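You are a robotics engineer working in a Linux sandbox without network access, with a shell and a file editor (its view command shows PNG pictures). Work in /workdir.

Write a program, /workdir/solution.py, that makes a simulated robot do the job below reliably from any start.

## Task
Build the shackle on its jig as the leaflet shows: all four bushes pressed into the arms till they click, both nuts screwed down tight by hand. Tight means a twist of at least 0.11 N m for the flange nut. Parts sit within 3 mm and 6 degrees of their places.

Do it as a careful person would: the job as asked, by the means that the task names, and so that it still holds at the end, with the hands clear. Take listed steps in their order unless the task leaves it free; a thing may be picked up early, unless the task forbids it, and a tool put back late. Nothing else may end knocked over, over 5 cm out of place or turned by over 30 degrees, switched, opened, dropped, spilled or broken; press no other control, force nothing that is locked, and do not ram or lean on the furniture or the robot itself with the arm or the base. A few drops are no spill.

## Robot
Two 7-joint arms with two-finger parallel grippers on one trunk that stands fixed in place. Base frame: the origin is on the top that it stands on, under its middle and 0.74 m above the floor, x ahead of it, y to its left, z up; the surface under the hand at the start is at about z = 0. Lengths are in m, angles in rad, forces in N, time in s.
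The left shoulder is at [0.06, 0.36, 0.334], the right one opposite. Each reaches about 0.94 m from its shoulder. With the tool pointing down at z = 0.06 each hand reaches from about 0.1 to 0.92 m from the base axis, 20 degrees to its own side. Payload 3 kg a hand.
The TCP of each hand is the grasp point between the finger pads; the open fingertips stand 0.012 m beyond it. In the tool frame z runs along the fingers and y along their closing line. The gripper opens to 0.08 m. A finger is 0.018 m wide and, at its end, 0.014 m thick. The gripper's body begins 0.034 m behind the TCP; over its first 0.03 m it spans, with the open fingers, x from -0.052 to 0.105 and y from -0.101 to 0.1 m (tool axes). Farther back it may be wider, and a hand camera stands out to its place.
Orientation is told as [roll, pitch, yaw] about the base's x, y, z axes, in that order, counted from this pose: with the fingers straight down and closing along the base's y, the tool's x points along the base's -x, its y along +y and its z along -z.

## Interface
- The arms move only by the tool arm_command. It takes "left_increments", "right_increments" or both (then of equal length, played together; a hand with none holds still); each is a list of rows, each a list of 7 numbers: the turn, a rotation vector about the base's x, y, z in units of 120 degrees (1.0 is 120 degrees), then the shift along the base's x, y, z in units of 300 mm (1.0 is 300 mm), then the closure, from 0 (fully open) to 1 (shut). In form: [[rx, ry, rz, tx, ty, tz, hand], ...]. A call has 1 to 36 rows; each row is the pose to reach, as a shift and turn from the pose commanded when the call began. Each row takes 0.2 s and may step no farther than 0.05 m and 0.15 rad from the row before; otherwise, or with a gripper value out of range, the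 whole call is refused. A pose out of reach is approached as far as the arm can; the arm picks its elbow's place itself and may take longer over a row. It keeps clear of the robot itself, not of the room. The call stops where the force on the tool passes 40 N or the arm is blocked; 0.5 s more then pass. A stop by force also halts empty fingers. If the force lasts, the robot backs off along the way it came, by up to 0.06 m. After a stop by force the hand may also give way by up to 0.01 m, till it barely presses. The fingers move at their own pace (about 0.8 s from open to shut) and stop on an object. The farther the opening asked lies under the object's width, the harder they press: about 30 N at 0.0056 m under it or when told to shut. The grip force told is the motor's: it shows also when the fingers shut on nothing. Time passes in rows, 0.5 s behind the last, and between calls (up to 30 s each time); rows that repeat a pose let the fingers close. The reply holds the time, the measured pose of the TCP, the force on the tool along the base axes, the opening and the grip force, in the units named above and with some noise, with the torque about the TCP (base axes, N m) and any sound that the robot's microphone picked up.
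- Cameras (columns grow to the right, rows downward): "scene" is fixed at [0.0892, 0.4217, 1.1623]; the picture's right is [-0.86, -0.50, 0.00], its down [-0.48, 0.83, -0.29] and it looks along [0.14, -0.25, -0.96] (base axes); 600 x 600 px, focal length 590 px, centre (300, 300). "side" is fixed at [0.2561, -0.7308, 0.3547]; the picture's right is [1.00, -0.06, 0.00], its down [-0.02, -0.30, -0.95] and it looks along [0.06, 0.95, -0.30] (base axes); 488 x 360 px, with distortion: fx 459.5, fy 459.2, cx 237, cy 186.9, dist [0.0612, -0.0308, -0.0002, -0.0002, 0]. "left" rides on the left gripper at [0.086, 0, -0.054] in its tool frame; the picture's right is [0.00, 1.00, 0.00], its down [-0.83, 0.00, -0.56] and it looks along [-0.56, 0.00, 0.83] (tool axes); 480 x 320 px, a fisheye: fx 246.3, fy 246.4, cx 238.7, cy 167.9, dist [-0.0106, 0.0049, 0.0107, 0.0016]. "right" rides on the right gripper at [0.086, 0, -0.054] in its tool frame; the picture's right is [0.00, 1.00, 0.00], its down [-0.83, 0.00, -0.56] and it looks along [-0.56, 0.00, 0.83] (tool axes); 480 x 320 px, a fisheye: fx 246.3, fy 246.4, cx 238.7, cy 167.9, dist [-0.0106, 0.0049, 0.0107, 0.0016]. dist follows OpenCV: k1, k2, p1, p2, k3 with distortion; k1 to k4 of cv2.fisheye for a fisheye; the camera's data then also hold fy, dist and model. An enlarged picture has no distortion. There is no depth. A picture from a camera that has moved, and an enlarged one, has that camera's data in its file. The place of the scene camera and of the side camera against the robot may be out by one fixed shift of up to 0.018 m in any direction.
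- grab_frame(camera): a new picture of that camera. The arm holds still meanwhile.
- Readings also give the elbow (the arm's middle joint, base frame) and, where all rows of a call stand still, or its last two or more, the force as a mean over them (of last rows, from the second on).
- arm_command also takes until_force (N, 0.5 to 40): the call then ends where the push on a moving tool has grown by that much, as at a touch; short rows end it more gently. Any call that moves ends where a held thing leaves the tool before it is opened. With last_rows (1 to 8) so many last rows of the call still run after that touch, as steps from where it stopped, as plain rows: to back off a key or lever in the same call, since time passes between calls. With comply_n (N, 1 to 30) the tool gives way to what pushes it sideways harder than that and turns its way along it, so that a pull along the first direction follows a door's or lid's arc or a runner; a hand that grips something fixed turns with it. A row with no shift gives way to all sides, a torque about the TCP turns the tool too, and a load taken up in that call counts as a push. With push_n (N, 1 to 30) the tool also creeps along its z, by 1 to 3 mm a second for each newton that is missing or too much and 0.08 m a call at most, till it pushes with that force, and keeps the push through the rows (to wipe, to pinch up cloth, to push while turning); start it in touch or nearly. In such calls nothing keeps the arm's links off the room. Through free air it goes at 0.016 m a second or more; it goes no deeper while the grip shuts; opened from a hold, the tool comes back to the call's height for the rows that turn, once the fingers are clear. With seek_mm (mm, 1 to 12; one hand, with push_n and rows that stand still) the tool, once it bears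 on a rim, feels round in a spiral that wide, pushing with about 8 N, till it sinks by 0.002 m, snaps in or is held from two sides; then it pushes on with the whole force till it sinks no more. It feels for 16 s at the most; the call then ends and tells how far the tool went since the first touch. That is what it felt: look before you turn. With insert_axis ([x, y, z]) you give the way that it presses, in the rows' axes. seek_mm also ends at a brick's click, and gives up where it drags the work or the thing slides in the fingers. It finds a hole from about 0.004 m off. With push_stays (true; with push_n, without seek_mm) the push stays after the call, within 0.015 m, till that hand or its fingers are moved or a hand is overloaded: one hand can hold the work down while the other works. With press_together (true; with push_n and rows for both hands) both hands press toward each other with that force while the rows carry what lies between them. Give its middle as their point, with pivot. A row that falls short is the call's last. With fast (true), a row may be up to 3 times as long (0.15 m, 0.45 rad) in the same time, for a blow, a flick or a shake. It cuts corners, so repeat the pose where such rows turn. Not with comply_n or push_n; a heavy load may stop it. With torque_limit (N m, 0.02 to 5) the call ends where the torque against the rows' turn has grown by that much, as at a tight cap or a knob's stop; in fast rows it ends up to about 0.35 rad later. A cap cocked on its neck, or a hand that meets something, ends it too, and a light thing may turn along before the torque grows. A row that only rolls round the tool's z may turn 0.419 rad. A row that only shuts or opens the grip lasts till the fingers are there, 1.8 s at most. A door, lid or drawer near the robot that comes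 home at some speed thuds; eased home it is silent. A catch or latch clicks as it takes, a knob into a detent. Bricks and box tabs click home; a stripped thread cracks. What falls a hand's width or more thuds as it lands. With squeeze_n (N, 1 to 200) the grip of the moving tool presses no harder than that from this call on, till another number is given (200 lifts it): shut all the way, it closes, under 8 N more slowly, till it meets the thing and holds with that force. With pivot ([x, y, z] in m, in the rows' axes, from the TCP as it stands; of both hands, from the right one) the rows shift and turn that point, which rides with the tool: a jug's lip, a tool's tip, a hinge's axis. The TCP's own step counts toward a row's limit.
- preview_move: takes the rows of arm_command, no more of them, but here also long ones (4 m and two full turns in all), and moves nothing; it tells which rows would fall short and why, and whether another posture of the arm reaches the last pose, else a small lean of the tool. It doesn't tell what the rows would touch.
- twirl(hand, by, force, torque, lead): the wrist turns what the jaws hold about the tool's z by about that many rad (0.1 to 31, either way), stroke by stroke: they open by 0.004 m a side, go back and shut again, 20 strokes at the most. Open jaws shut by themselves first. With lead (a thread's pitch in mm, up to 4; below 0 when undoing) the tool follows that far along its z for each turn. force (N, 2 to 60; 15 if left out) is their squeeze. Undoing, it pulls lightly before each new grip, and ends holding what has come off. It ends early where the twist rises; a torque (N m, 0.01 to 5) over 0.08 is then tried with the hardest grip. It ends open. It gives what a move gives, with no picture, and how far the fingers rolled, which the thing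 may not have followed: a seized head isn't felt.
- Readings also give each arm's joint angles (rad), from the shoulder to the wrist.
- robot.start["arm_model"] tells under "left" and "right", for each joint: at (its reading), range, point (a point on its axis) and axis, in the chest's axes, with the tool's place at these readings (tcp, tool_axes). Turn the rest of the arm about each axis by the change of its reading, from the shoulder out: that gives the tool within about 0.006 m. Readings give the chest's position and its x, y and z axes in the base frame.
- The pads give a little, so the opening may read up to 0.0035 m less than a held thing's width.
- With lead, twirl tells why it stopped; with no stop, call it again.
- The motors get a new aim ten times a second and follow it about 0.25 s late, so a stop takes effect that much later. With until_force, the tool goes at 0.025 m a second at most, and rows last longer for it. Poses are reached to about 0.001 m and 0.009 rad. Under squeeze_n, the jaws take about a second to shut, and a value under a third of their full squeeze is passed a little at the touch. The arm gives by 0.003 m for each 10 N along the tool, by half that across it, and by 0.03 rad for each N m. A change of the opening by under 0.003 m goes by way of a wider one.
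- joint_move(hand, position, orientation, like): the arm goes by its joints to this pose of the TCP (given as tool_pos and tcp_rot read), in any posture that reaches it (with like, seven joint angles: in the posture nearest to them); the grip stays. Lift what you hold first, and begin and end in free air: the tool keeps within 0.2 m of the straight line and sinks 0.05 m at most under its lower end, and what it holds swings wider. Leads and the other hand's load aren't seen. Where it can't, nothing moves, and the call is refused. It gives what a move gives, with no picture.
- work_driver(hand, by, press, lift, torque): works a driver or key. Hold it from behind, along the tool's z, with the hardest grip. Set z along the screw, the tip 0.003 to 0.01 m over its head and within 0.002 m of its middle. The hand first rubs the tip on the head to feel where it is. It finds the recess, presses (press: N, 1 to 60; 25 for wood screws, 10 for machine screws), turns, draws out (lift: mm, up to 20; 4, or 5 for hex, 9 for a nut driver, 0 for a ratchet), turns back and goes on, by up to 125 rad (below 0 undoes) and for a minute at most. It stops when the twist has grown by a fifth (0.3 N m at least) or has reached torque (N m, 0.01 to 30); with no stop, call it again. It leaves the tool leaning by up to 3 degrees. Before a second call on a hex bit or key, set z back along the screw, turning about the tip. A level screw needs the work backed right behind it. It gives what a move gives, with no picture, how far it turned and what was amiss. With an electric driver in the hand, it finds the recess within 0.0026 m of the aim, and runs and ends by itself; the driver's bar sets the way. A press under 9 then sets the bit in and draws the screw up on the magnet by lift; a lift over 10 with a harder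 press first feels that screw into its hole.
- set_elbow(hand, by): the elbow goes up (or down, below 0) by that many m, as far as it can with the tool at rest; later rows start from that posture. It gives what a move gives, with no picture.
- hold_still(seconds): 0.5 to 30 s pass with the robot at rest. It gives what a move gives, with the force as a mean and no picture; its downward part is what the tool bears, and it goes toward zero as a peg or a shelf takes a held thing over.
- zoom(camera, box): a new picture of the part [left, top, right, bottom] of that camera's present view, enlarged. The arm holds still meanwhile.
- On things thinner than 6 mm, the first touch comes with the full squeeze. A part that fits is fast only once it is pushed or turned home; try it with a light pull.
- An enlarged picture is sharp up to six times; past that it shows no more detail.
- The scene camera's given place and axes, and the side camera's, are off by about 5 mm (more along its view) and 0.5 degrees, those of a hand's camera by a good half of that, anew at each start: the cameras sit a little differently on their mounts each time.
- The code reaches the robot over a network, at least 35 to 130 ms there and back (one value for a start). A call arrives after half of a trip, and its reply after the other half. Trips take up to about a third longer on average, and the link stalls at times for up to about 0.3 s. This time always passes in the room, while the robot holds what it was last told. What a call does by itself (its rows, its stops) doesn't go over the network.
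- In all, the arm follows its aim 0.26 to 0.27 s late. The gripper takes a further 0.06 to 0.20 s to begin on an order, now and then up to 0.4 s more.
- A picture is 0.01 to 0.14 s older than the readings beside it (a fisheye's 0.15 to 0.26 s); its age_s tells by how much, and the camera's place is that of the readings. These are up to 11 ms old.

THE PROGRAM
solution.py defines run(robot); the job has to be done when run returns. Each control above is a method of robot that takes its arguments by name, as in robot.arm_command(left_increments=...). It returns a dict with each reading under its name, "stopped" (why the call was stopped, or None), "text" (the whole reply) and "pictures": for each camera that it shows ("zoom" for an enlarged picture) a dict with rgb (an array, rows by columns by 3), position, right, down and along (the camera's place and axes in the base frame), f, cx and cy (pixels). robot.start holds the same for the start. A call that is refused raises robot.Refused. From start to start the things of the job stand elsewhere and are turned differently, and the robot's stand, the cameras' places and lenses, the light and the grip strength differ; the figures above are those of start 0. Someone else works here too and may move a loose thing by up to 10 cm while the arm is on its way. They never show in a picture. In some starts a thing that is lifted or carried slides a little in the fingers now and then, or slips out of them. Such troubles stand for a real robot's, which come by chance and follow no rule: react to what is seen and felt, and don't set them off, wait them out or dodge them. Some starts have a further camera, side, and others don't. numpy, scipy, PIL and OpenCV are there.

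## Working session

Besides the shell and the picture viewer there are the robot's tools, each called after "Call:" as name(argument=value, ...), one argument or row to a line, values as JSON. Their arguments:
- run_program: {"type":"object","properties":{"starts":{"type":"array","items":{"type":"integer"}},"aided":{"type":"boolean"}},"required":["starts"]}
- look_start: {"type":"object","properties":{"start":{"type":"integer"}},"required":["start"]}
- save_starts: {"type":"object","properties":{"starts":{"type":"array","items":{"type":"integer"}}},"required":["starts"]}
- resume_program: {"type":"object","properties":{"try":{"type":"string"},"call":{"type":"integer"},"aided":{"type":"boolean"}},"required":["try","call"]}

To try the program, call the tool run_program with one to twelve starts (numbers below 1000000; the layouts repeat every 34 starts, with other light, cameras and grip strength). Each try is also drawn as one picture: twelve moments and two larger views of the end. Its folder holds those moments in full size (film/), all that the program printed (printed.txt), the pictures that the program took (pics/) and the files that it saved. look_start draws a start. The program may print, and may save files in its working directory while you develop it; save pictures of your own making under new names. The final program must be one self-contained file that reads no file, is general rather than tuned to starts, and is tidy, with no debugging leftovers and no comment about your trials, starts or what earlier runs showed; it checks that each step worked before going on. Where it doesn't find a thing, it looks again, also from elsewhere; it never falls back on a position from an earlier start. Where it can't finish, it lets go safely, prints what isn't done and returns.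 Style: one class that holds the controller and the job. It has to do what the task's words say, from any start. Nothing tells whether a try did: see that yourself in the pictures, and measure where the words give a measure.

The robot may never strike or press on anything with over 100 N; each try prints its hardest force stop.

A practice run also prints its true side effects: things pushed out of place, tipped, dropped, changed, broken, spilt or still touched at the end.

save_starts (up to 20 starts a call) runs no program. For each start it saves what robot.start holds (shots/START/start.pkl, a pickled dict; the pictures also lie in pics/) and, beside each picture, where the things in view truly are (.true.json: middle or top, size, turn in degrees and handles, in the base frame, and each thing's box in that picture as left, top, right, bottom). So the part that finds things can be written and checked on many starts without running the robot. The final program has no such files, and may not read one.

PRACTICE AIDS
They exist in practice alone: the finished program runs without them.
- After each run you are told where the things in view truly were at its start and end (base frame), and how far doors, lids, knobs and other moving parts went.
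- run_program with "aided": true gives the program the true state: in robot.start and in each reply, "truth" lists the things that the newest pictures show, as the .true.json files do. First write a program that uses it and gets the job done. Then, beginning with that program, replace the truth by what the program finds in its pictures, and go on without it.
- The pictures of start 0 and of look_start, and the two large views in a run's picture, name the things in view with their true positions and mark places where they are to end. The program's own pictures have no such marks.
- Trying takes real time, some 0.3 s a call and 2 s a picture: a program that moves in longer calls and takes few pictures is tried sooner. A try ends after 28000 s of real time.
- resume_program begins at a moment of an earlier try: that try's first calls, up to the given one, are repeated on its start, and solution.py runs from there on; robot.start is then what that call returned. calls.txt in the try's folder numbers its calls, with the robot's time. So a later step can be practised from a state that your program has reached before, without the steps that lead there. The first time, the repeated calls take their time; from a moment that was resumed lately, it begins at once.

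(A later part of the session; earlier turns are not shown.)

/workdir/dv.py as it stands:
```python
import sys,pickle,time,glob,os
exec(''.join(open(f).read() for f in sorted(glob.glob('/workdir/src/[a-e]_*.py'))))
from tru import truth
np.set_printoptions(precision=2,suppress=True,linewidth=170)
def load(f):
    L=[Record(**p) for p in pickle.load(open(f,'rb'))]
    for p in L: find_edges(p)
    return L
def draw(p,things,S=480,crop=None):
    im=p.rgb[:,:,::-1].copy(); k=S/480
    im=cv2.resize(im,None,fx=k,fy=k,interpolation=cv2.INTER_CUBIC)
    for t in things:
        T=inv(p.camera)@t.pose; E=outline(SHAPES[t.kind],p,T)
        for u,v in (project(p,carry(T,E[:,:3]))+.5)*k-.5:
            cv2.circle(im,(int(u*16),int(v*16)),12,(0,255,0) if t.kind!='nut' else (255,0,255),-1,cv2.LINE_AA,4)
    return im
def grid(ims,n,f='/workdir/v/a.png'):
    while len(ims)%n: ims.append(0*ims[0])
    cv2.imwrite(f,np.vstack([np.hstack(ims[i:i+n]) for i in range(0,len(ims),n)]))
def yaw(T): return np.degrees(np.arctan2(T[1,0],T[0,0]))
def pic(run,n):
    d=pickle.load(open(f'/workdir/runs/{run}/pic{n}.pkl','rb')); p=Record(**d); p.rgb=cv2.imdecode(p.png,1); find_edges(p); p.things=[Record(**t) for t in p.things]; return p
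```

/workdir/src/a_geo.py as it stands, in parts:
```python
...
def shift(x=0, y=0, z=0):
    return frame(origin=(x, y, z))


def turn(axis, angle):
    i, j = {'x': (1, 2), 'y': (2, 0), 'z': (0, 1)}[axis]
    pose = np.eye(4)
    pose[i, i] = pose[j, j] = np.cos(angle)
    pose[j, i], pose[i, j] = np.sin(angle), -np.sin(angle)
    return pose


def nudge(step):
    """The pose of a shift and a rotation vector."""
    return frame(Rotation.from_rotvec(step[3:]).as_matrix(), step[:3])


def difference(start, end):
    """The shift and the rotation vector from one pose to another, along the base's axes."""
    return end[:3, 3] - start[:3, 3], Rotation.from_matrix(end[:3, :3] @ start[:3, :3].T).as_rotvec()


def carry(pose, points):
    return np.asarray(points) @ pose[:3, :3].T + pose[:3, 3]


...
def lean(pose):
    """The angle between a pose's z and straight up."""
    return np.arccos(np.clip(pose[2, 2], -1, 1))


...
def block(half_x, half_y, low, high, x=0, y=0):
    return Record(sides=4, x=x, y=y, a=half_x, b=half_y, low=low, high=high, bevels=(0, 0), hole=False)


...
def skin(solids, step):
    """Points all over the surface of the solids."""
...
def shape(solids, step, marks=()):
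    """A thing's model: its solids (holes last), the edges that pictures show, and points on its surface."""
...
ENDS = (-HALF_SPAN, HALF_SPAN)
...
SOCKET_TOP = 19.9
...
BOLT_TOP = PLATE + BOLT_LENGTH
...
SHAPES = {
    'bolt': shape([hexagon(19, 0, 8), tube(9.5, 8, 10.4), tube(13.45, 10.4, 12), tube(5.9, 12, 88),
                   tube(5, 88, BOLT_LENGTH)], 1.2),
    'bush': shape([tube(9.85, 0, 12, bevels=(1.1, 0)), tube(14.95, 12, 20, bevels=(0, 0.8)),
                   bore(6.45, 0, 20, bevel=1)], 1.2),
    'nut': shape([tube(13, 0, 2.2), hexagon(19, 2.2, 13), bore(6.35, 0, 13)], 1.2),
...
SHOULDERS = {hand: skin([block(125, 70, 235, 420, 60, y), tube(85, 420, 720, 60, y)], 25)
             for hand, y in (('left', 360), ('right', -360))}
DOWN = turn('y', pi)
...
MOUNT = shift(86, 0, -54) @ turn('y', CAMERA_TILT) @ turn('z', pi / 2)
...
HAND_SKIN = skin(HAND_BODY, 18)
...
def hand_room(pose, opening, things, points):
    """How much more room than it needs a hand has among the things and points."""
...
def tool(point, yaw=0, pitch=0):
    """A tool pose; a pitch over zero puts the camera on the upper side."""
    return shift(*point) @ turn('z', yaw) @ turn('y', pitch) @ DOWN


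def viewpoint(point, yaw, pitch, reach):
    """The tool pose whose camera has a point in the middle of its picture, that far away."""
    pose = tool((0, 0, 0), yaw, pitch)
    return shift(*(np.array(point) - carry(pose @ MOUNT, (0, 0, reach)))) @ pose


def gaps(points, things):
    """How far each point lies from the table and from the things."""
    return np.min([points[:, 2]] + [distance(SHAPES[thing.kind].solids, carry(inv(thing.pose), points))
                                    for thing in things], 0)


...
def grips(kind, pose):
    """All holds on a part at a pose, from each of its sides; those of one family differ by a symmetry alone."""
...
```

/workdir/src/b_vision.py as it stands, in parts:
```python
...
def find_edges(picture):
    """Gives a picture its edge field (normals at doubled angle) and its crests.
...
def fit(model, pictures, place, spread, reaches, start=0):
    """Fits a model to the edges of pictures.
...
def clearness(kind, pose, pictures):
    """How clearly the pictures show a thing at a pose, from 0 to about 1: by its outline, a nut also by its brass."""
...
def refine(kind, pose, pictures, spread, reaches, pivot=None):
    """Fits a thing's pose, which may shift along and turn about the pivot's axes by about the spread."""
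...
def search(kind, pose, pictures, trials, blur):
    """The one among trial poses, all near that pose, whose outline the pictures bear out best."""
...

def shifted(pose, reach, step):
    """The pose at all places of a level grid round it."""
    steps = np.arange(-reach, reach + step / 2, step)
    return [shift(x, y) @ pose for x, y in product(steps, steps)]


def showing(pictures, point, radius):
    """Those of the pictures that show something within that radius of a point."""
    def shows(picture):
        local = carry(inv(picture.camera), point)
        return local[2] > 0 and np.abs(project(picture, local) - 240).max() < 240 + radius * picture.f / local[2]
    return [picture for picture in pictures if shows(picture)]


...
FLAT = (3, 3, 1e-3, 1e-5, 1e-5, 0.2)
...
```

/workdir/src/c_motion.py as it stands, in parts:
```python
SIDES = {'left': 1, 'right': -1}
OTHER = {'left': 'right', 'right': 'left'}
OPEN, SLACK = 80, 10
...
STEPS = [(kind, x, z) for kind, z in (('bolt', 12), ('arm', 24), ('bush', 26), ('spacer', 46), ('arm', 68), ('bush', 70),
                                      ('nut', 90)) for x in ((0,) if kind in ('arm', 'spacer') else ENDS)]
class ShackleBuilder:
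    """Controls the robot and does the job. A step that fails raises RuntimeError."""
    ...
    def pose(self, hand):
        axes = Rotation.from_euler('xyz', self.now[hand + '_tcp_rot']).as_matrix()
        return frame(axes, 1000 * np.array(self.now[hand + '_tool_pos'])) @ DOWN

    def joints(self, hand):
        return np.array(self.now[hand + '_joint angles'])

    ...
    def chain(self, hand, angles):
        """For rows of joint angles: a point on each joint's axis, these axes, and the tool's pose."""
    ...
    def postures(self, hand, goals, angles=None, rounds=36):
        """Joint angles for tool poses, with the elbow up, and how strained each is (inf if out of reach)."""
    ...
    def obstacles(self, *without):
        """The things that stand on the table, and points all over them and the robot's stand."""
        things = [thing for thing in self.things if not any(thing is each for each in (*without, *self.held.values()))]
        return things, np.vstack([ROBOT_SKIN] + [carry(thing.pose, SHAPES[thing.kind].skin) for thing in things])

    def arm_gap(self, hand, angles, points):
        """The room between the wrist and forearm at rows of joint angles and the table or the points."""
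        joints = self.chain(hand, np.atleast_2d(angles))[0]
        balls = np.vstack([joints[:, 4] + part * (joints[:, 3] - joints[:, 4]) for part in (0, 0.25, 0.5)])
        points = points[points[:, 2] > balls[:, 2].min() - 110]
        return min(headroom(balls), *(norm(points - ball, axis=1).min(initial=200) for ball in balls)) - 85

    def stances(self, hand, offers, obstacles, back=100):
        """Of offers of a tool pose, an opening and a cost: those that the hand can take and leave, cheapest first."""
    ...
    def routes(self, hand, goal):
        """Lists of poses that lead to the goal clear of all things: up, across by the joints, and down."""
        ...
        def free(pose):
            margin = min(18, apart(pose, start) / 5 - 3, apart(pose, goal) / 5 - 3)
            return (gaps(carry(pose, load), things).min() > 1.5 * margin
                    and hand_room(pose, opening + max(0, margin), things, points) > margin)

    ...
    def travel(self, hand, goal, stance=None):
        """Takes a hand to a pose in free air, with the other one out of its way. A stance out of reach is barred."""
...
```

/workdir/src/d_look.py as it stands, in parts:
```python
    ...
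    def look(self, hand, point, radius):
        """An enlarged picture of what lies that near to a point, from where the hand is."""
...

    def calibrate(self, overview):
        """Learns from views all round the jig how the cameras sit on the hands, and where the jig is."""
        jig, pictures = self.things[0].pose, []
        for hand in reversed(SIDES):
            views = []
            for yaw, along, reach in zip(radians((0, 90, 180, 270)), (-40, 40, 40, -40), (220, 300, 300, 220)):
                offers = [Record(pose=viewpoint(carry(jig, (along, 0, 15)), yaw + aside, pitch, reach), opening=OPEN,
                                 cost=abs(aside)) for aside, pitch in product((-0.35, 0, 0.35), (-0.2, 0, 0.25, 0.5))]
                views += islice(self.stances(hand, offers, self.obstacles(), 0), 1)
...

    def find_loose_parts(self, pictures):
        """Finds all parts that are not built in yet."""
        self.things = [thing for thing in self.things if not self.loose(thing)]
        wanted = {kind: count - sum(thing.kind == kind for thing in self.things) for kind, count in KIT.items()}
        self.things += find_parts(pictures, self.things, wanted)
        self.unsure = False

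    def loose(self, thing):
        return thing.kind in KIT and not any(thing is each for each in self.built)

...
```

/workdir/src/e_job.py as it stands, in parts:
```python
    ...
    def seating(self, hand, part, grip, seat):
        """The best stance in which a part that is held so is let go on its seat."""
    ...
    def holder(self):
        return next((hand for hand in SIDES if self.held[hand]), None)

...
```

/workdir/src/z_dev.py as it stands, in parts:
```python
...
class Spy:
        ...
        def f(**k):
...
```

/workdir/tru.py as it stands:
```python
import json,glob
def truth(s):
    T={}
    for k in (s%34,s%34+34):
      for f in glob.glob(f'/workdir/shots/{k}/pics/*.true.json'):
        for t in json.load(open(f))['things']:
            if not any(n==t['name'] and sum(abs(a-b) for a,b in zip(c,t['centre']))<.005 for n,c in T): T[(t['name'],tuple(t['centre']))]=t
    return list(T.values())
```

View /workdir/v/a.png

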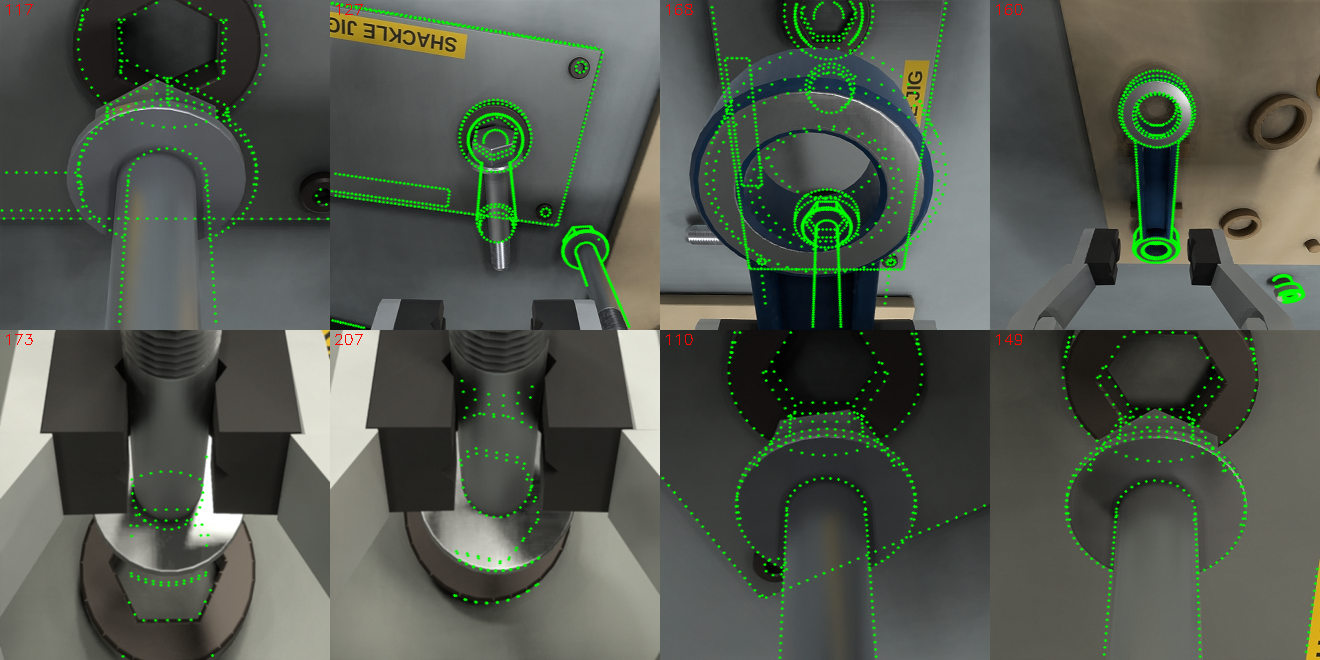

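```bash
cd /workdir/runs && for s in 33 2 20; do echo == $s; n=$(grep -m1 "finds no way" 028_start$s/log.txt | sed 's/#//;s/ .*//'); grep -B4 -m1 "finds no way" 028_start$s/log.txt | cut -c1-150; awk -v n=$n '$1>=n-5 && $1<=n+1' 028_start$s/texts.txt | cut -c1-330; done; grep "TROUB\|plan_pick" 028_start2/log.txt | tail -22 | head -12;  grep "TROUB\|plan_pick\|close_on\|put_down" 028_start20/log.txt | tail -32 | head -22
```

```text
== 33
#309 t531 c3.6 plan_pick left w30 tilt40 rel40 cost1.28
#311 t539 c0.0 close_on bush 28.8
checkpoint 312
#312 t540 c0.6 put_on 
#312 TROUBLE the left hand finds no way
307 arm_command {'left_increments': 8} 530.1 left [ 233.1 -379.    66.3] [-0.3, -0.3, 0.8] 0.0399 
308 hold_still {'seconds': 0.5} 531.2 right [ 140.2 -819.5  400.4] [0.8, -0.3, 0.2] 0.0324 
310 arm_command {'left_increments': 9, 'until_force': 6} 537.4 left [ 210.9 -392.4   35. ] [-0.6, 0.9, 0.2] 0.0399 
311 arm_command {'left_increments': 2} 538.6 left [ 211.  -392.4   34.9] [-0.2, 0.4, -0.4] 0.0288 
312 arm_command {'left_increments': 4} 540.0 left [ 210.5 -392.9   79.8] [0.2, -0.4, 0.4] 0.0288 
313 preview_move left hand would fall short: row 1, 2 (row 1: the arm would meet the other arm; short by 0.128 m and 0.0 rad; another posture of the arm reaches the last pose)
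== 2
#243 t359 c1.2 plan_pick left w30 tilt20 rel20 cost0.93
#245 t364 c0.0 close_on bush 29.2
checkpoint 246
#246 t366 c3.8 put_on 
#246 TROUBLE the left hand finds no way
241 arm_command {'left_increments': 7} 357.8 left [ 319.6 -434.9   72.4] [0.6, -0.3, -0.2] 0.0402 
242 hold_still {'seconds': 0.5} 358.9 right [ 140.1 -820.9  399.4] [0.2, 0.2, -0.4] 0.0324 
244 arm_command {'left_increments': 9, 'until_force': 6} 362.9 left [ 326.8 -446.9   34.3] [0.2, -1.1, 0.3] 0.0402 
245 arm_command {'left_increments': 2} 364.4 left [ 326.9 -446.9   34.4] [-1.0, 0.5, 1.0] 0.0292 
246 arm_command {'left_increments': 4} 365.8 left [ 327.1 -447.    79.7] [-0.3, -0.7, -0.2] 0.0292 
247 preview_move left hand would fall short: row 1, 2, 3, 4, 5, 6, 7 (row 1: the arm would meet the other arm; short by 0.332 m and 0.0 rad; another posture of the arm reaches the last pose)
== 20
press touch [ 0.29 -0.03 -1.26] [ 0.8 -0.4  4.5]
#288 t461 c1.1 press ['heard: snaptime']
checkpoint 288
#288 t461 c8.2 plan_pick right w30 tilt40 rel40 cost5.47
#300 TROUBLE the right hand finds no way
295 preview_move right hand would fall short: row 8 (row 8: the arm would meet the robot's body; short by 0.006 m and 0.0 rad; no clear posture reaches the last pose from here; it does with the tool turned by [-0.209, 0.087, 0.122] rad about the base axes)
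296 preview_move right hand would fall short: row 8 (row 8: the arm would meet the robot's body; short by 0.005 m and 0.0 rad; no clear posture reaches the last pose from here; it does with the tool turned by [-0.209, 0.087, 0.122] rad about the base axes)
297 preview_move right hand would fall short: row 8 (row 8: the arm would meet the robot's body; short by 0.006 m and 0.0 rad; no clear posture reaches the last pose from here; it does with the tool turned by [-0.209, 0.087, 0.122] rad about the base axes)
298 preview_move right hand would fall short: row 8 (row 8: the arm would meet the robot's body; short by 0.004 m and 0.0 rad; no clear posture reaches the last pose from here; it does with the tool turned by [-0.209, 0.087, 0.122] rad about the base axes)
299 preview_move right hand would fall short: row 8 (row 8: the arm would meet the robot's body; short by 0.005 m and 0.0 rad; no clear posture reaches the last pose from here; it does with the tool turned by [-0.209, 0.087, 0.122] rad about the base axes)
300 preview_move right hand would fall short: row 8 (row 8: the arm would meet the robot's body; short by 0.005 m and 0.0 rad; no clear posture reaches the last pose from here; it does with the tool turned by [-0.209, 0.087, 0.122] rad about the base axes)
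301 preview_move ok
#269 t424 c2.5 plan_pick right w30 tilt10 rel10 cost1.29
#273 t432 c1.4 plan_pick right w30 tilt10 rel10 cost0.59
#277 t438 c1.4 plan_pick right w30 tilt10 rel10 cost0.60
#300 t486 c1.2 plan_pick left w8.1 tilt20 rel20 cost3.43
#307 plan_pick failed
#307 TROUBLE no hand can get at the spacer
#349 plan_pick failed
#349 TROUBLE no hand can get at the spacer
#395 t600 c1.1 plan_pick left w8.1 tilt20 rel20 cost3.37
#402 plan_pick failed
#402 TROUBLE no hand can get at the spacer
#446 t674 c1.3 plan_pick left w8.1 tilt2 rel0 cost1.93
#343 t557 c0.0 close_on spacer 7.7
#358 t580 c0.4 plan_pick left w22.1 tilt0 rel0 cost1.50
#362 t584 c0.6 plan_pick left w22.1 tilt0 rel0 cost0.67
#366 t588 c0.6 plan_pick left w22.1 tilt0 rel0 cost0.68
#368 t592 c0.0 close_on arm 22.5
#383 t611 c6.8 plan_pick right w30 tilt40 rel40 cost5.47
#391 t633 c6.9 plan_pick right w30 tilt40 rel40 cost4.63
#400 t648 c5.9 plan_pick right w30 tilt40 rel40 cost4.63
#402 TROUBLE the fingers did not get the bush
#454 plan_pick failed
#454 t703 c2.1 plan_pick right w30 tilt10 rel10 cost1.22
#460 t728 c1.5 plan_pick right w30 tilt10 rel10 cost0.38
#464 t733 c1.8 plan_pick right w30 tilt10 rel10 cost0.37
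#466 t739 c0.0 close_on bush 28.7
#490 t786 c7.2 plan_pick right w30 tilt40 rel40 cost5.49
#502 TROUBLE the right hand finds no way
#502 plan_pick failed
#502 TROUBLE no hand can get at the bush
#547 t842 c7.0 plan_pick right w30 tilt40 rel40 cost5.47
#557 TROUBLE the right hand finds no way
#557 plan_pick failed
#557 TROUBLE no hand can get at the bush
```

```bash
cd /workdir && cat >> dv.py <<'E'
def state(run,n):
    b=ShackleBuilder(Record(start=pickle.load(open('/workdir/shots/8/start.pkl','rb')))); vars(b).update(pickle.load(open(f'/workdir/runs/{run}/state{n}.pkl','rb'))); return b
E
cat > r1.py <<'E'
from dv import *
for run,n in (('028_start2',246),('028_start33',312)):
    b=state(run,n); h=b.holder(); p=b.held[h]; k,x,z=STEPS[len(b.built)]; seat=b.jig@shift(x,0,z)
    st=b.seating(h,p,p,seat); goal=shift(z=BOLT_TOP-z+28)@st.seat@p.grasp
    print(b.joints(h), st.angles, b.postures(h,[goal]), b.pose(h)[:3,3], goal[:3,3], b.joints(OTHER[h]))
    print(b.chain(h,b.joints(h)[None])[0][0,3:5], b.chain(OTHER[h],b.joints(OTHER[h])[None])[0][0,3:5])
    for r in islice(b.routes(h,goal),4): print(np.array([q[:3,3] for q in r]).round().tolist())
E
python r1.py; awk '$1>=247 && $1<=262' runs/028_start2/texts.txt | cut -c1-200
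```

```text
[ 0.89  1.39  0.85  0.82 -1.11  0.91  0.57] [ 1.25  0.63 -0.06  2.03 -0.14  0.14  0.29] (array([[ 1.22,  0.45, -0.03,  2.06, -0.14,  0.28,  0.28]]), array([0.06])) [ 327.1 -447.    79.7] [ 298.46 -252.28  153.79] [-1.28 -0.28 -0.1   2.2  -0.03  1.23 -0.38]
[[ 213.41   71.68  336.58]
 [ 298.18 -301.71  248.88]] [[  49.06 -353.34  660.37]
 [ 122.18 -735.51  606.73]]
[[327.0, -447.0, 440.0], [308.0, -411.0, 440.0], [340.0, -385.0, 440.0], [334.0, -345.0, 440.0], [298.0, -293.0, 440.0], [298.0, -252.0, 440.0], [298.0, -252.0, 154.0]]
[ 0.61  1.33  1.    1.31 -0.38  0.78  1.79] [ 1.21  0.35 -0.08  2.26 -1.75  0.36 -0.88] (array([[ 1.19,  0.26, -0.06,  2.3 , -1.62,  0.36, -1.02]]), array([0.38])) [ 210.5 -392.9   79.8] [ 294.93 -152.09  154.51] [-0.69 -0.36 -0.62  2.2  -0.22  1.25 -0.22]
[[ 281.3   122.09  366.08]
 [ 294.66 -244.54  225.91]] [[  -9.19 -365.13  653.23]
 [ 108.89 -736.93  607.25]]
247 preview_move left hand would fall short: row 1, 2, 3, 4, 5, 6, 7 (row 1: the arm would meet the other arm; short by 0.332 m and 0.0 rad; another posture of the arm reaches the last pose)
248 preview_move ok
249 arm_command {'left_increments': 27} 383.3 left [ 302.9 -254.2  153.2] [-0.1, -1.1, 0.9] 0.0292 
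250 hold_still {'seconds': 0.5} 384.4 right [ 140.  -820.9  399.4] [0.1, -0.6, 0.8] 0.0324 
252 arm_command {'left_increments': 2} 386.2 left [ 302.8 -255.3  137.5] [-0.3, 0.7, -0.7] 0.0292 
253 arm_command {'left_increments': 2} 387.2 left [ 302.9 -255.1  128.7] [0.0, 0.0, -0.4] 0.0292 
254 arm_command {'left_increments': 1} 388.1 left [ 303.4 -255.1  127.4] [0.6, -0.2, 0.0] 0.0292 
255 arm_command {'left_increments': 9, 'until_force': 7} 390.6 left [ 303.9 -255.4  118.6] [1.1, -0.8, 0.8] 0.0292 
256 arm_command {'left_increments': 9, 'until_force': 7} 393.0 left [ 302.9 -255.1   78.5] [-0.5, 0.3, -0.2] 0.0292 
257 arm_command {'left_increments': 4, 'until_force': 4} 394.5 left [ 303.1 -255.2   74.2] [-0.8, 0.2, 0.1] 0.0292 
258 arm_command {'left_increments': 2} 396.4 left [ 303.1 -255.2   74.2] [0.2, -0.6, -0.4] 0.0398 
259 arm_command {'left_increments': 5} 398.0 left [ 320.5 -255.2  120.7] [-0.3, 0.2, -0.6] 0.0398 
260 hold_still {'seconds': 0.5} 399.1 right [ 140.  -820.9  399.5] [0.2, 0.4, -0.1] 0.0324 
262 preview_move ok
```

```bash
cd /workdir && cat > r2.py <<'E'
from dv import *
for run,n in (('028_start2',246),('028_start33',312)):
    self=b=state(run,n); hand=h=b.holder(); p=b.held[h]; k,x,z=STEPS[len(b.built)]; seat=b.jig@shift(x,0,z)
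    st=b.seating(h,p,p,seat); goal=shift(z=BOLT_TOP-z+28)@st.seat@p.grasp
    things, points = self.obstacles()
    points = np.vstack([points, SHOULDERS[OTHER[hand]], carry(self.pose(OTHER[hand]), HAND_SKIN)])
    start, held = self.aim[hand], self.held[hand]
    angles, strain = self.postures(hand, [goal])
    load = carry(inv(held.grasp), SHAPES[held.kind].skin[::5])
    for height in (80,140,200,260):
        ends = [shift(z=max(0, height - pose[2, 3])) @ pose for pose in (start, goal)]
        first, last = self.postures(hand, ends, np.array([self.joints(hand), angles[0]]), 12)[0]
        sweep = np.linspace(first, last, 3 + int(np.abs(last - first).max() / 0.08))
        arc = self.chain(hand, sweep)[2]; path=arc.copy(); path[:,2,3]=np.maximum(path[:,2,3],height)
        print(height,[int(hand_room(q,30,things,points)) for q in path],[int(gaps(carry(q,load),things).min()) for q in path])
        passing, strains = self.postures(hand, path[1:-1:3], sweep[1:-1:3], 12); print(strains,[int(self.arm_gap(hand,a,points)) for a in passing],path[::3,:3,3].round().tolist())
E
python r2.py
```

```text
80 [26, 13, -3, -15, -25, -33, -37, -43, -43, -42, -39, -37, -30, -18, -12, -15, -9, 10] [37, 51, 47, 50, 52, 54, 56, 58, 60, 59, 62, 66, 71, 65, 47, 27, 20, 27]
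[0.71 0.59 0.46 0.33 0.19 0.05] [5, -33, -46, -21, 25, 83] [[327.0, -447.0, 80.0], [266.0, -447.0, 93.0], [235.0, -425.0, 99.0], [230.0, -391.0, 106.0], [247.0, -346.0, 119.0], [276.0, -293.0, 139.0]]
140 [12, -2, -9, -18, -27, -34, -42, -43, -44, -41, -39, -33, -20, -20, -19, -10, 10] [86, 86, 85, 85, 85, 85, 85, 92, 92, 92, 92, 83, 69, 48, 29, 22, 27]
[0.73 0.6  0.46 0.31 0.16] [4, -36, -43, -9, 42] [[327.0, -447.0, 140.0], [264.0, -442.0, 140.0], [234.0, -416.0, 140.0], [233.0, -378.0, 140.0], [253.0, -330.0, 140.0], [286.0, -273.0, 148.0]]
200 [9, 1, -12, -21, -30, -37, -41, -45, -43, -43, -38, -36, -22, -21, -21, -10, 10] [145, 145, 145, 145, 145, 145, 145, 140, 134, 120, 105, 89, 76, 73, 73, 74, 74]
[0.75 0.61 0.47 0.32 0.17] [1, -40, -47, -13, 39] [[327.0, -447.0, 200.0], [265.0, -442.0, 200.0], [236.0, -417.0, 200.0], [235.0, -378.0, 200.0], [255.0, -330.0, 200.0], [287.0, -273.0, 200.0]]
260 [13, 0, -12, -15, -20, -22, -22, -23, -22, -22, -22, -20, -17, -21, -18, -11, 10] [176, 176, 175, 174, 171, 166, 159, 150, 142, 134, 133, 133, 133, 133, 133, 133, 134]
[0.75 0.61 0.47 0.32 0.17] [-2, -46, -53, -17, 36] [[327.0, -447.0, 260.0], [265.0, -444.0, 260.0], [235.0, -420.0, 260.0], [235.0, -383.0, 260.0], [255.0, -333.0, 260.0], [287.0, -274.0, 260.0]]
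80 [12, 3, -6, -16, -12, -11, -14, -15, -12, -17, -25, -32, -37, -43, -43, -44, -43, -37, -30, -23, -18, -10, -3, 4, 9, 16, 21, 17, 12, 14, 11, 18, 14, 19, 25, 26, 26] [37, 37, 38, 39, 40, 41, 41, 41, 41, 41, 41, 40, 40, 41, 40, 37, 37, 37, 36, 38, 39, 42, 42, 47, 52, 57, 57, 48, 40, 32, 26, 24, 18, 15, 17, 22, 27]
[0.86 0.81 0.77 0.72 0.66 0.6  0.54 0.48 0.43 0.39 0.35 0.31] [18, 2, -4, -1, 8, 23, 41, 60, 81, 105, 115, 115] [[211.0, -393.0, 80.0], [200.0, -378.0, 80.0], [196.0, -361.0, 80.0], [199.0, -344.0, 80.0], [207.0, -327.0, 80.0], [218.0, -309.0, 80.0], [231.0, -291.0, 80.0], [245.0, -271.0, 80.0], [259.0, -251.0, 90.0], [271.0, -229.0, 106.0], [282.0, -205.0, 123.0], [290.0, -179.0, 139.0], [295.0, -152.0, 155.0]]
140 [-8, -6, -7, -15, -14, -12, -13, -16, -15, -19, -26, -31, -38, -44, -46, -45, -41, -34, -30, -23, -15, -8, -3, 4, 12, 18, 22, 19, 16, 15, 10, 15, 19, 24, 26, 26, 26] [97, 96, 95, 94, 94, 93, 93, 93, 93, 93, 92, 93, 93, 93, 93, 93, 93, 92, 88, 89, 89, 89, 89, 83, 73, 64, 56, 47, 42, 40, 33, 25, 21, 15, 19, 23, 27]
[0.9  0.84 0.8  0.75 0.7  0.64 0.58 0.52 0.46 0.4  0.35 0.31] [21, 3, -3, -1, 8, 24, 43, 63, 85, 108, 115, 115] [[211.0, -393.0, 140.0], [201.0, -378.0, 140.0], [198.0, -361.0, 140.0], [202.0, -344.0, 140.0], [210.0, -326.0, 140.0], [222.0, -308.0, 140.0], [235.0, -290.0, 140.0], [248.0, -270.0, 140.0], [261.0, -250.0, 140.0], [273.0, -228.0, 140.0], [283.0, -204.0, 140.0], [290.0, -179.0, 143.0], [295.0, -152.0, 155.0]]
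200 [-11, -12, -11, -15, -16, -13, -10, -15, -17, -23, -23, -26, -32, -37, -43, -46, -45, -41, -39, -33, -26, -19, -16, -8, -1, 3, 10, 18, 22, 23, 17, 13, 15, 14, 17, 26, 26, 26, 26, 26] [152, 151, 150, 150, 150, 150, 149, 148, 148, 148, 148, 148, 148, 148, 148, 148, 147, 140, 133, 125, 118, 110, 104, 99, 96, 93, 85, 80, 77, 74, 71, 71, 71, 71, 71, 71, 72, 72, 72, 73]
[0.94 0.86 0.82 0.77 0.72 0.67 0.61 0.55 0.49 0.43 0.37 0.32 0.28] [23, 4, -4, -4, 3, 16, 33, 53, 74, 96, 115, 115, 115] [[211.0, -393.0, 200.0], [201.0, -380.0, 200.0], [198.0, -366.0, 200.0], [201.0, -351.0, 200.0], [208.0, -335.0, 200.0], [218.0, -318.0, 200.0], [230.0, -301.0, 200.0], [243.0, -283.0, 200.0], [256.0, -264.0, 200.0], [268.0, -245.0, 200.0], [278.0, -223.0, 200.0], [286.0, -201.0, 200.0], [292.0, -177.0, 200.0], [295.0, -152.0, 200.0]]
260 [-8, -9, -10, -8, -7, -10, -12, -17, -21, -19, -18, -18, -20, -22, -25, -28, -28, -28, -28, -26, -26, -26, -22, -16, -11, -8, -5, -2, 5, 12, 16, 19, 26, 22, 15, 15, 13, 15, 19, 26, 26, 26, 26, 26] [212, 211, 210, 210, 209, 209, 209, 208, 205, 200, 196, 190, 185, 179, 173, 169, 164, 160, 158, 155, 147, 141, 137, 135, 133, 131, 131, 131, 131, 131, 131, 131, 131, 131, 131, 131, 131, 131, 131, 131, 132, 132, 132, 133]
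[0.99 0.87 0.83 0.78 0.73 0.68 0.63 0.57 0.52 0.46 0.4  0.35 0.3  0.26] [25, 5, -5, -7, -1, 9, 23, 39, 57, 77, 98, 115, 115, 115] [[211.0, -393.0, 260.0], [200.0, -383.0, 260.0], [195.0, -372.0, 260.0], [196.0, -359.0, 260.0], [201.0, -345.0, 260.0], [209.0, -331.0, 260.0], [219.0, -315.0, 260.0], [231.0, -299.0, 260.0], [244.0, -282.0, 260.0], [256.0, -264.0, 260.0], [267.0, -245.0, 260.0], [277.0, -225.0, 260.0], [285.0, -204.0, 260.0], [291.0, -182.0, 260.0], [294.0, -160.0, 260.0]]
```

```bash
cd /workdir && ls runs/028_start1/state* runs/028_start20/state* runs/028_start2/state* | sed 's/.*start//' | tr '\n' ' '; cat > r3.py <<'E'
from dv import *
def why(b,part):
    ob=b.obstacles(part); ways=grips(part.kind,part.pose)
    for h in SIDES:
        pts=np.vstack([ob[1],SHOULDERS[OTHER[h]]]); W=[(g,part.pose@g.grasp) for g in ways]; W=[(g,p) for g,p in W if p[2,2]<-.45]
        R=np.array([hand_room(p,g.width+SLACK,ob[0],pts) for g,p in W]); ok=[w for w,r in zip(W,R) if r>0]
        print(h,len(W),'room ok',len(ok),end=' ')
        if not ok: print(); continue
        A,S0=b.postures(h,[p for g,p in ok]); _,S1=b.postures(h,[p@shift(z=-100) for g,p in ok]); S=np.maximum(S0,S1)
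        G=np.array([b.arm_gap(h,a,pts) for a in A]); print('reach',np.isfinite(S).sum(),'strain<3',(S<3).sum(),'gap',((S<3)&(G>0)).sum())
        for i in np.argsort(S)[:3]: print('   ',A[i],S0[i].round(1),S1[i].round(1),G[i].round(),'tilt',np.degrees(lean(ok[i][1]@DOWN)).round(),'axis',ok[i][1][:3,2],'w',ok[i][0].width)
if __name__=='__main__':
  for a in sys.argv[1:]:
    run,n,k=a.split(':'); b=state(run,n); print(b.links['left']['range'].T)
    for p in b.things:
        if p.kind==k and b.loose(p) and p.pose[0,3]<200: print(a,p.pose[:3,3]); why(b,p)
E
```

```text
1/state104.pkl 1/state145.pkl 1/state157.pkl 1/state171.pkl 1/state185.pkl 1/state268.pkl 1/state282.pkl 1/state295.pkl 1/state315.pkl 1/state331.pkl 1/state352.pkl 1/state365.pkl 1/state380.pkl 1/state462.pkl 1/state476.pkl 1/state491.pkl 1/state557.pkl 1/state581.pkl 1/state613.pkl 1/state635.pkl 1/state648.pkl 1/state656.pkl 1/state663.pkl 2/state106.pkl 2/state120.pkl 2/state131.pkl 2/state190.pkl 2/state204.pkl 2/state217.pkl 2/state232.pkl 2/state246.pkl 2/state247.pkl 2/state269.pkl 2/state280.pkl 2/state300.pkl 2/state94.pkl 20/state137.pkl 20/state152.pkl 20/state168.pkl 20/state202.pkl 20/state227.pkl 20/state239.pkl 20/state253.pkl 20/state267.pkl 20/state288.pkl 20/state311.pkl 20/state331.pkl 20/state344.pkl 20/state358.pkl 20/state369.pkl 20/state383.pkl 20/state467.pkl 20/state490.pkl 20/state679.pkl 20/state689.pkl 20/state98.pkl 
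```

```bash
cd /workdir && python r3.py 028_start1:663:nut 028_start20:383:bush 028_start2:300:spacer; awk '$1>=301 && $1<=308' runs/028_start2/texts.txt | cut -c1-260;  awk '$1>=396 && $1<=403' runs/028_start20/texts.txt | cut -c1-260
```

```text
[[-2.86 -1.73 -2.86  0.1  -2.86 -0.58 -3.65]
 [ 2.86  1.73  2.86  3.04  2.86  3.12  2.08]]
028_start1:663:nut [155.49 253.52  13.  ]
left 1404 room ok 3 reach 0 strain<3 0 gap 0
    [ 2.28  0.62 -1.    2.96  1.33  0.84 -3.57] inf inf 27.0 tilt 20.0 axis [-0.32  0.11 -0.94] w 26
    [ 2.33  0.65 -1.04  2.96  1.34  0.89 -3.57] inf inf 27.0 tilt 20.0 axis [-0.32  0.11 -0.94] w 26
    [ 2.36  0.67 -1.07  2.96  1.34  0.91 -3.57] inf inf 27.0 tilt 20.0 axis [-0.32  0.11 -0.94] w 26
right 1404 room ok 3 reach 3 strain<3 3 gap 3
    [ 1.29  0.72  0.09  1.9   0.57  0.55 -1.94] 0.2 0.1 43.0 tilt 20.0 axis [-0.32  0.11 -0.94] w 26
    [ 1.29  0.72  0.09  1.9   0.57  0.55 -1.94] 0.2 0.1 43.0 tilt 20.0 axis [-0.32  0.11 -0.94] w 26
    [ 1.29  0.73  0.1   1.9   0.57  0.55 -1.94] 0.2 0.1 42.0 tilt 20.0 axis [-0.32  0.11 -0.94] w 26
[[-2.86 -1.73 -2.86  0.1  -2.86 -0.58 -3.65]
 [ 2.86  1.73  2.86  3.04  2.86  3.12  2.08]]
028_start20:383:bush [ 185.42 -390.68    0.  ]
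left 1404 room ok 3 reach 3 strain<3 3 gap 0
    [1.2  1.08 0.12 1.27 0.83 0.83 1.19] 0.3 0.3 -13.0 tilt 40.0 axis [-0.56 -0.32 -0.77] w 30
    [ 1.26  1.28  0.06  0.82  0.47  1.25 -2.05] 0.4 0.8 -14.0 tilt 30.0 axis [-0.5   0.   -0.87] w 30
    [ 1.26  1.29  0.06  0.79  0.47  1.26 -2.05] 0.5 1.0 -10.0 tilt 30.0 axis [-0.5   0.   -0.87] w 30
right 1404 room ok 3 reach 1 strain<3 1 gap 1
    [-1.39  0.61  1.08  2.96 -1.19  1.1   0.47] 2.3 0.9 28.0 tilt 40.0 axis [-0.56 -0.32 -0.77] w 30
    [-2.17  1.42  1.14  2.96 -1.57  1.74 -2.35] inf 2.7 14.0 tilt 30.0 axis [-0.5   0.   -0.87] w 30
    [-2.19  1.45  1.14  2.96 -1.57  1.78 -2.35] inf 2.7 13.0 tilt 30.0 axis [-0.5   0.   -0.87] w 30
[[-2.86 -1.73 -2.86  0.1  -2.86 -0.58 -3.65]
 [ 2.86  1.73  2.86  3.04  2.86  3.12  2.08]]
028_start2:300:spacer [ 182.98 -231.14   -0.38]
left 108 room ok 3 reach 3 strain<3 3 gap 3
    [ 1.33  0.7   0.07  1.98  0.23  0.33 -1.01] 0.1 0.1 64.0 tilt 10.0 axis [-0.09 -0.15 -0.98] w 8.1
    [ 1.33  0.71  0.07  1.98  0.23  0.33 -1.  ] 0.1 0.1 63.0 tilt 10.0 axis [-0.09 -0.15 -0.98] w 8.1
    [ 1.2   0.71  0.21  2.03  0.58  0.2  -1.38] 0.3 0.2 63.0 tilt 20.0 axis [-0.19 -0.29 -0.94] w 8.1
right 108 room ok 5 reach 0 strain<3 0 gap 0
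    [ 0.15  0.3   0.26  2.94 -2.39  0.13 -1.32] 1.5 inf 34.0 tilt 1.0 axis [ 0.01 -0.01 -1.  ] w 8.1
    [ 0.16  0.29  0.25  2.94 -2.38  0.11 -1.33] 1.6 inf 32.0 tilt 1.0 axis [ 0.01 -0.01 -1.  ] w 8.1
    [-1.03  1.1   1.13  2.96 -1.57  1.3  -2.34] inf inf 21.0 tilt 20.0 axis [-0.19 -0.29 -0.94] w 8.1
301 preview_move ok
302 arm_command {'right_increments': 25} 493.1 right [ 139.  -820.3  401.6] [-0.3, -0.3, -0.4] 0.0151 
303 preview_move ok
304 arm_command {'left_increments': 34} 502.1 left [ 230.5 -109.2  141.4] [1.0, -0.4, 0.2] 0.0183 
305 arm_command {'left_increments': 8} 504.4 left [ 187.1 -223.4  112.1] [-0.3, -0.3, -0.6] 0.0183 
306 hold_still {'seconds': 0.5} 505.5 right [ 139.4 -820.1  401.5] [-0.4, 0.0, 0.0] 0.0151 
308 preview_move ok
396 preview_move ok
397 arm_command {'right_increments': 11} 645.4 right [ 214.8 -371.9   55. ] [0.3, 0.1, -0.2] 0.0399 head pan, tilt: [-0.089, 1.121]
398 arm_command {'right_increments': 2} 646.4 right [ 214.1 -373.4   55.2] [0.5, -0.5, -0.1] 0.0399 head pan, tilt: [-0.089, 1.121]
399 hold_still {'seconds': 0.5} 647.5 right [ 214.1 -373.4   55.2] [-0.2, 0.1, -0.1] 0.0399 head pan, tilt: [-0.089, 1.121]
401 arm_command {'right_increments': 8, 'until_force': 6} 655.8 right [ 194.5 -386.4   26.3] [0.8, 0.5, -0.3] 0.0399 right hand out of reach, approached as far as the arm can: row 8 (row 8: the arm would meet the robot's body; short by 0.004 m and 0.0 rad) ; h
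402 arm_command {'right_increments': 4} 657.2 right [ 214.8 -373.1   56.1] [0.5, 0.1, 0.6] 0.0399 head pan, tilt: [-0.089, 1.121]
403 preview_move ok
```

```bash
cd /workdir
cat > f1.py <<'E'
from dv import *
ims=[]
for run,n in (('028_start8',587),('028_start1',149),('028_start20',173),('028_start2',242)):
    p=pic(run,n); p.free[:]=2; w=p.width
    m=shape([block(9,7.5,-7,12.5,0,s*(w/2+7.5)) for s in (-1,1)],1.); SHAPES['f']=m
    ims.append(draw(p,[Record(kind='f',pose=p.tool)],660)); print(w,p.f)
grid(ims,2)
E
python f1.py
```

```text
18.700000000000003 915.9
11.2 1323.5
10.8 1097.6Traceback (most recent call last):
  File "/workdir/f1.py", line 4, in <module>
    p=pic(run,n); p.free[:]=2; w=p.width
  File "/workdir/dv.py", line 22, in pic
    d=pickle.load(open(f'/workdir/runs/{run}/pic{n}.pkl','rb')); p=Record(**d); p.rgb=cv2.imdecode(p.png,1); find_edges(p); p.things=[Record(**t) for t in p.things]; return p
                  ~~~~^^^^^^^^^^^^^^^^^^^^^^^^^^^^^^^^^^^^^^^^
FileNotFoundError: [Errno 2] No such file or directory: '/workdir/runs/028_start2/pic242.pkl'
```

View /workdir/v/a.png

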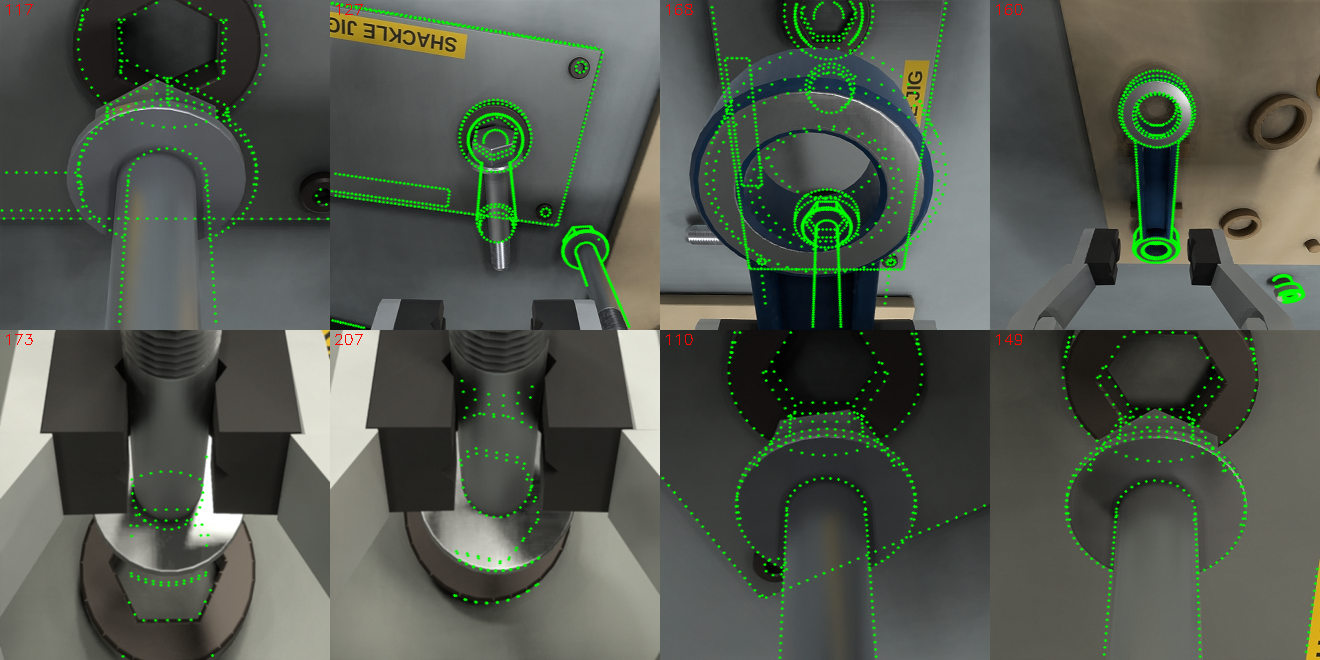

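```bash
cd /workdir && sed -i "s/('028_start2',242)/('028_start2',110)/; s/('028_start1',149)/('028_start28',160)/; s/('028_start2',110))/('028_start2',243))/; s/,660))/,560))/" f1.py && python f1.py
```

```text
18.700000000000003 915.9
32.7 290.2
10.8 1097.6
40.2 1034.2
```

View /workdir/v/a.png

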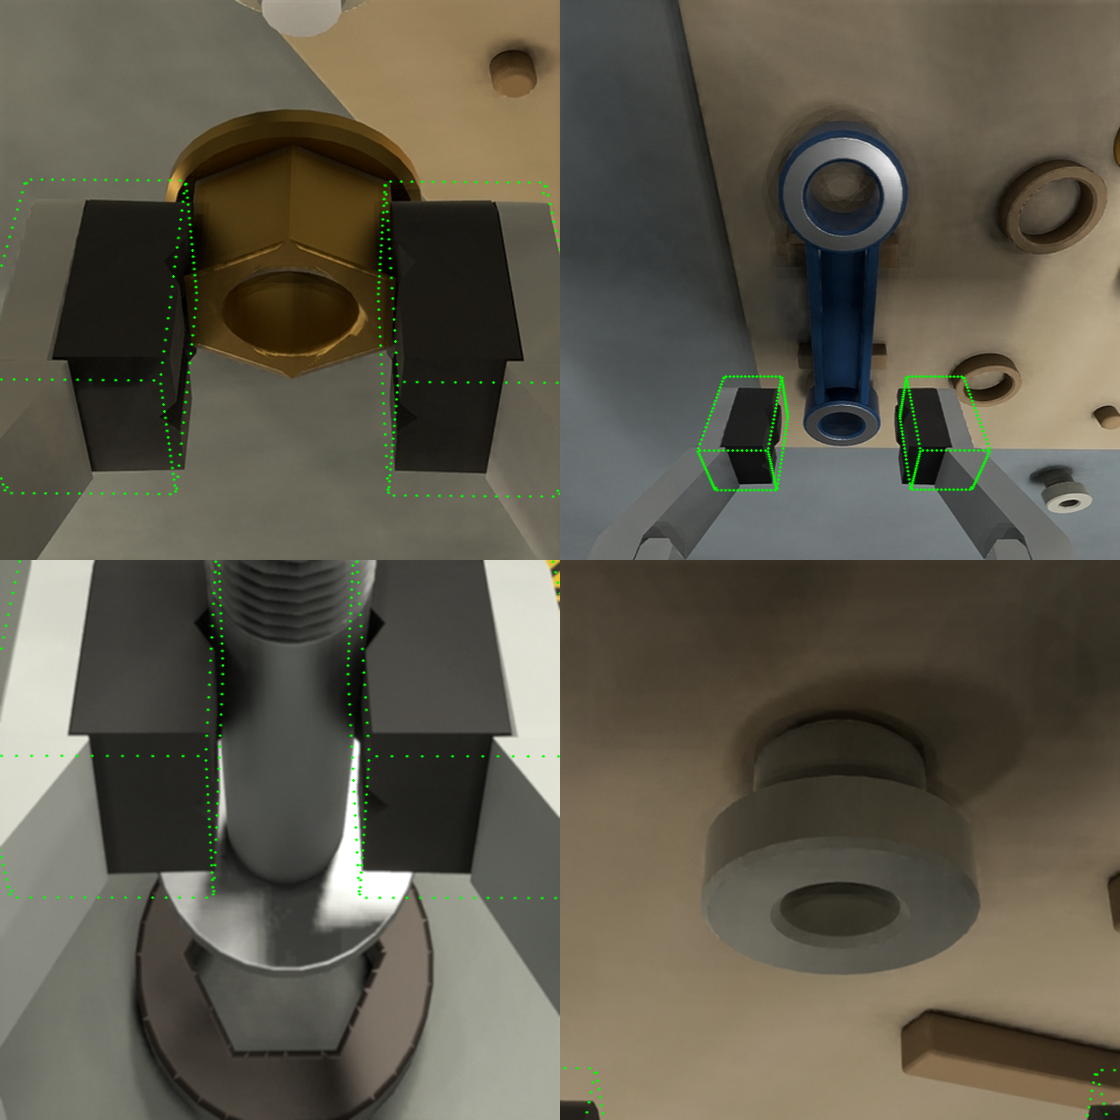

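```bash
cd /workdir && python - <<'E'
s=open('src/d_look.py').read()
a=s.index("    def calibrate(self, overview):"); b=s.index("    def find_loose_parts(")
s=s[:a]+'''    def photograph_jig(self):
        """Pictures of each of the jig's two sockets in turn, from all round and by both hands."""
        jig, pictures = self.things[0].pose, []
        for hand in reversed(SIDES):
            views = []
            for yaw, along, reach in zip(radians((0, 90, 180, 270)), (-40, 40, 40, -40), (220, 300, 300, 220)):
                offers = [Record(pose=viewpoint(carry(jig, (along, 0, 15)), yaw + aside, pitch, reach), opening=OPEN,
                                 cost=abs(aside)) for aside, pitch in product((-0.35, 0, 0.35), (-0.2, 0, 0.25, 0.5))]
                views += islice(self.stances(hand, offers, self.obstacles(), 0), 1)
            for view in sorted(views, key=lambda view: view.angles[6]):
                if self.travel(hand, view.pose):
                    pictures += [self.look(hand, carry(jig, (x, 0, 15)), 58) for x in (-52, 52)]
        return pictures

    def calibrate(self, overview, pictures):
        """Learns how the cameras sit on the hands, and where the jig is."""
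        self.mount, self.jig = fit_mounts(self.things[0].pose, pictures, overview)
        for picture in pictures + overview:
            picture.camera = picture.tool @ self.mount[picture.hand]
            find_edges(picture)
        self.things = [refine(thing.kind, thing.pose, showing(overview, thing.pose[:3, 3], 100), FLAT, (7, 5, 3, 2, 2))
                       for thing in self.things]
        self.things[0].pose = self.jig
        if clearness('jig', self.jig, pictures) < 0.2:
            raise RuntimeError('the cameras do not make out the jig')

'''+s[b:]
open('src/d_look.py','w').write(s)
s=open('src/b_vision.py').read()
s=s.replace('''def shifted(pose''','''def fit_mounts(jig, pictures, overview):
    """How the cameras sit on the hands and where the jig is, from pictures of its sockets and from an overview."""
    sockets = np.array([(x, 0, SOCKET_TOP, 1) for x in ENDS] * (len(pictures) // 2))
    seen = [inv(picture.camera) @ search('jig', jig, [picture], shifted(jig, 16, 1.3), 0.9) for picture in pictures]
    spread = np.r_[5, 5, 0.01, 1e-5, 1e-5, 0.02, (3, 3, 6, 0.005, 0.005, 0.005) * 2]
    pictures = pictures + showing(overview, jig[:3, 3], 0)

    def mounts(values):
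        return {hand: MOUNT @ nudge(row) for hand, row in zip(SIDES, values[6:].reshape(2, 6))}

    def place(values):
        mount, pose = mounts(values), jig @ nudge(values[:6])
        return [inv(picture.tool @ mount[picture.hand]) @ pose for picture in pictures]

    def misses(scaled):
        ours, theirs = (np.einsum('nij,nj->ni', poses[:len(seen)], sockets) for poses in (place(scaled * spread), seen))
        return np.r_[500 * (ours[:, :2] / ours[:, 2:3] - theirs[:, :2] / theirs[:, 2:3]).ravel(), scaled]

    rough = least_squares(misses, 0 * spread, loss='soft_l1').x * spread
    values = fit(SHAPES['jig'], pictures, place, spread, (3, 2.5, 2, 1.5, 1, 1, 0.7, 0.5, 0.5), rough)
    return mounts(values), jig @ nudge(values[:6])


def shifted(pose''')
open('src/b_vision.py','w').write(s)
E
cat > c1.py <<'E'
from dv import *
def calpics(run):
    ns=sorted(int(f.split('pic')[1][:-4]) for f in glob.glob(f'runs/{run}/pic*.pkl')); n0=min(int(f.split('state')[1][:-4]) for f in glob.glob(f'runs/{run}/state*.pkl'))
    P=[pic(run,n) for n in ns if n<=n0]; return P[:24],P[24:],state(run,n0)
def mt(M): return ' '.join(f'{a} {np.degrees(b)}' for m in M.values() for a,b in [difference(np.eye(4),inv(MOUNT)@m)])
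if __name__=='__main__':
    O,P,b=calpics('028_start28'); print([(p.hand[0],round(norm(p.camera[:3,3]-b.jig[:3,3])),round(yaw(p.tool@DOWN))) for p in P[::2]])
    J=P[0].things[0].pose; print(mt(b.mount))
    M,J2=fit_mounts(J@turn('z',pi),[P[i^1] for i in range(len(P))],O); print(mt(M),J2[:3,3])
E
python c1.py
```

```text
[('r', 255, -110), ('r', 316, -180), ('r', 336, 90), ('r', 234, 0), ('l', 335, 110), ('l', 318, 180), ('l', 250, -90), ('l', 237, 0)]
[ 3.99 -2.69 -2.19] [ 0.16 -0.32  0.01] [-0.4  -0.43  9.59] [ 0.01  0.41 -0.15]
[ 4.18 -2.93 -2.31] [ 0.13 -0.32  0.02] [ 1.79 -0.02 10.57] [ 0.1  -0.03 -0.11] [300.24  49.73  -0.  ]
```

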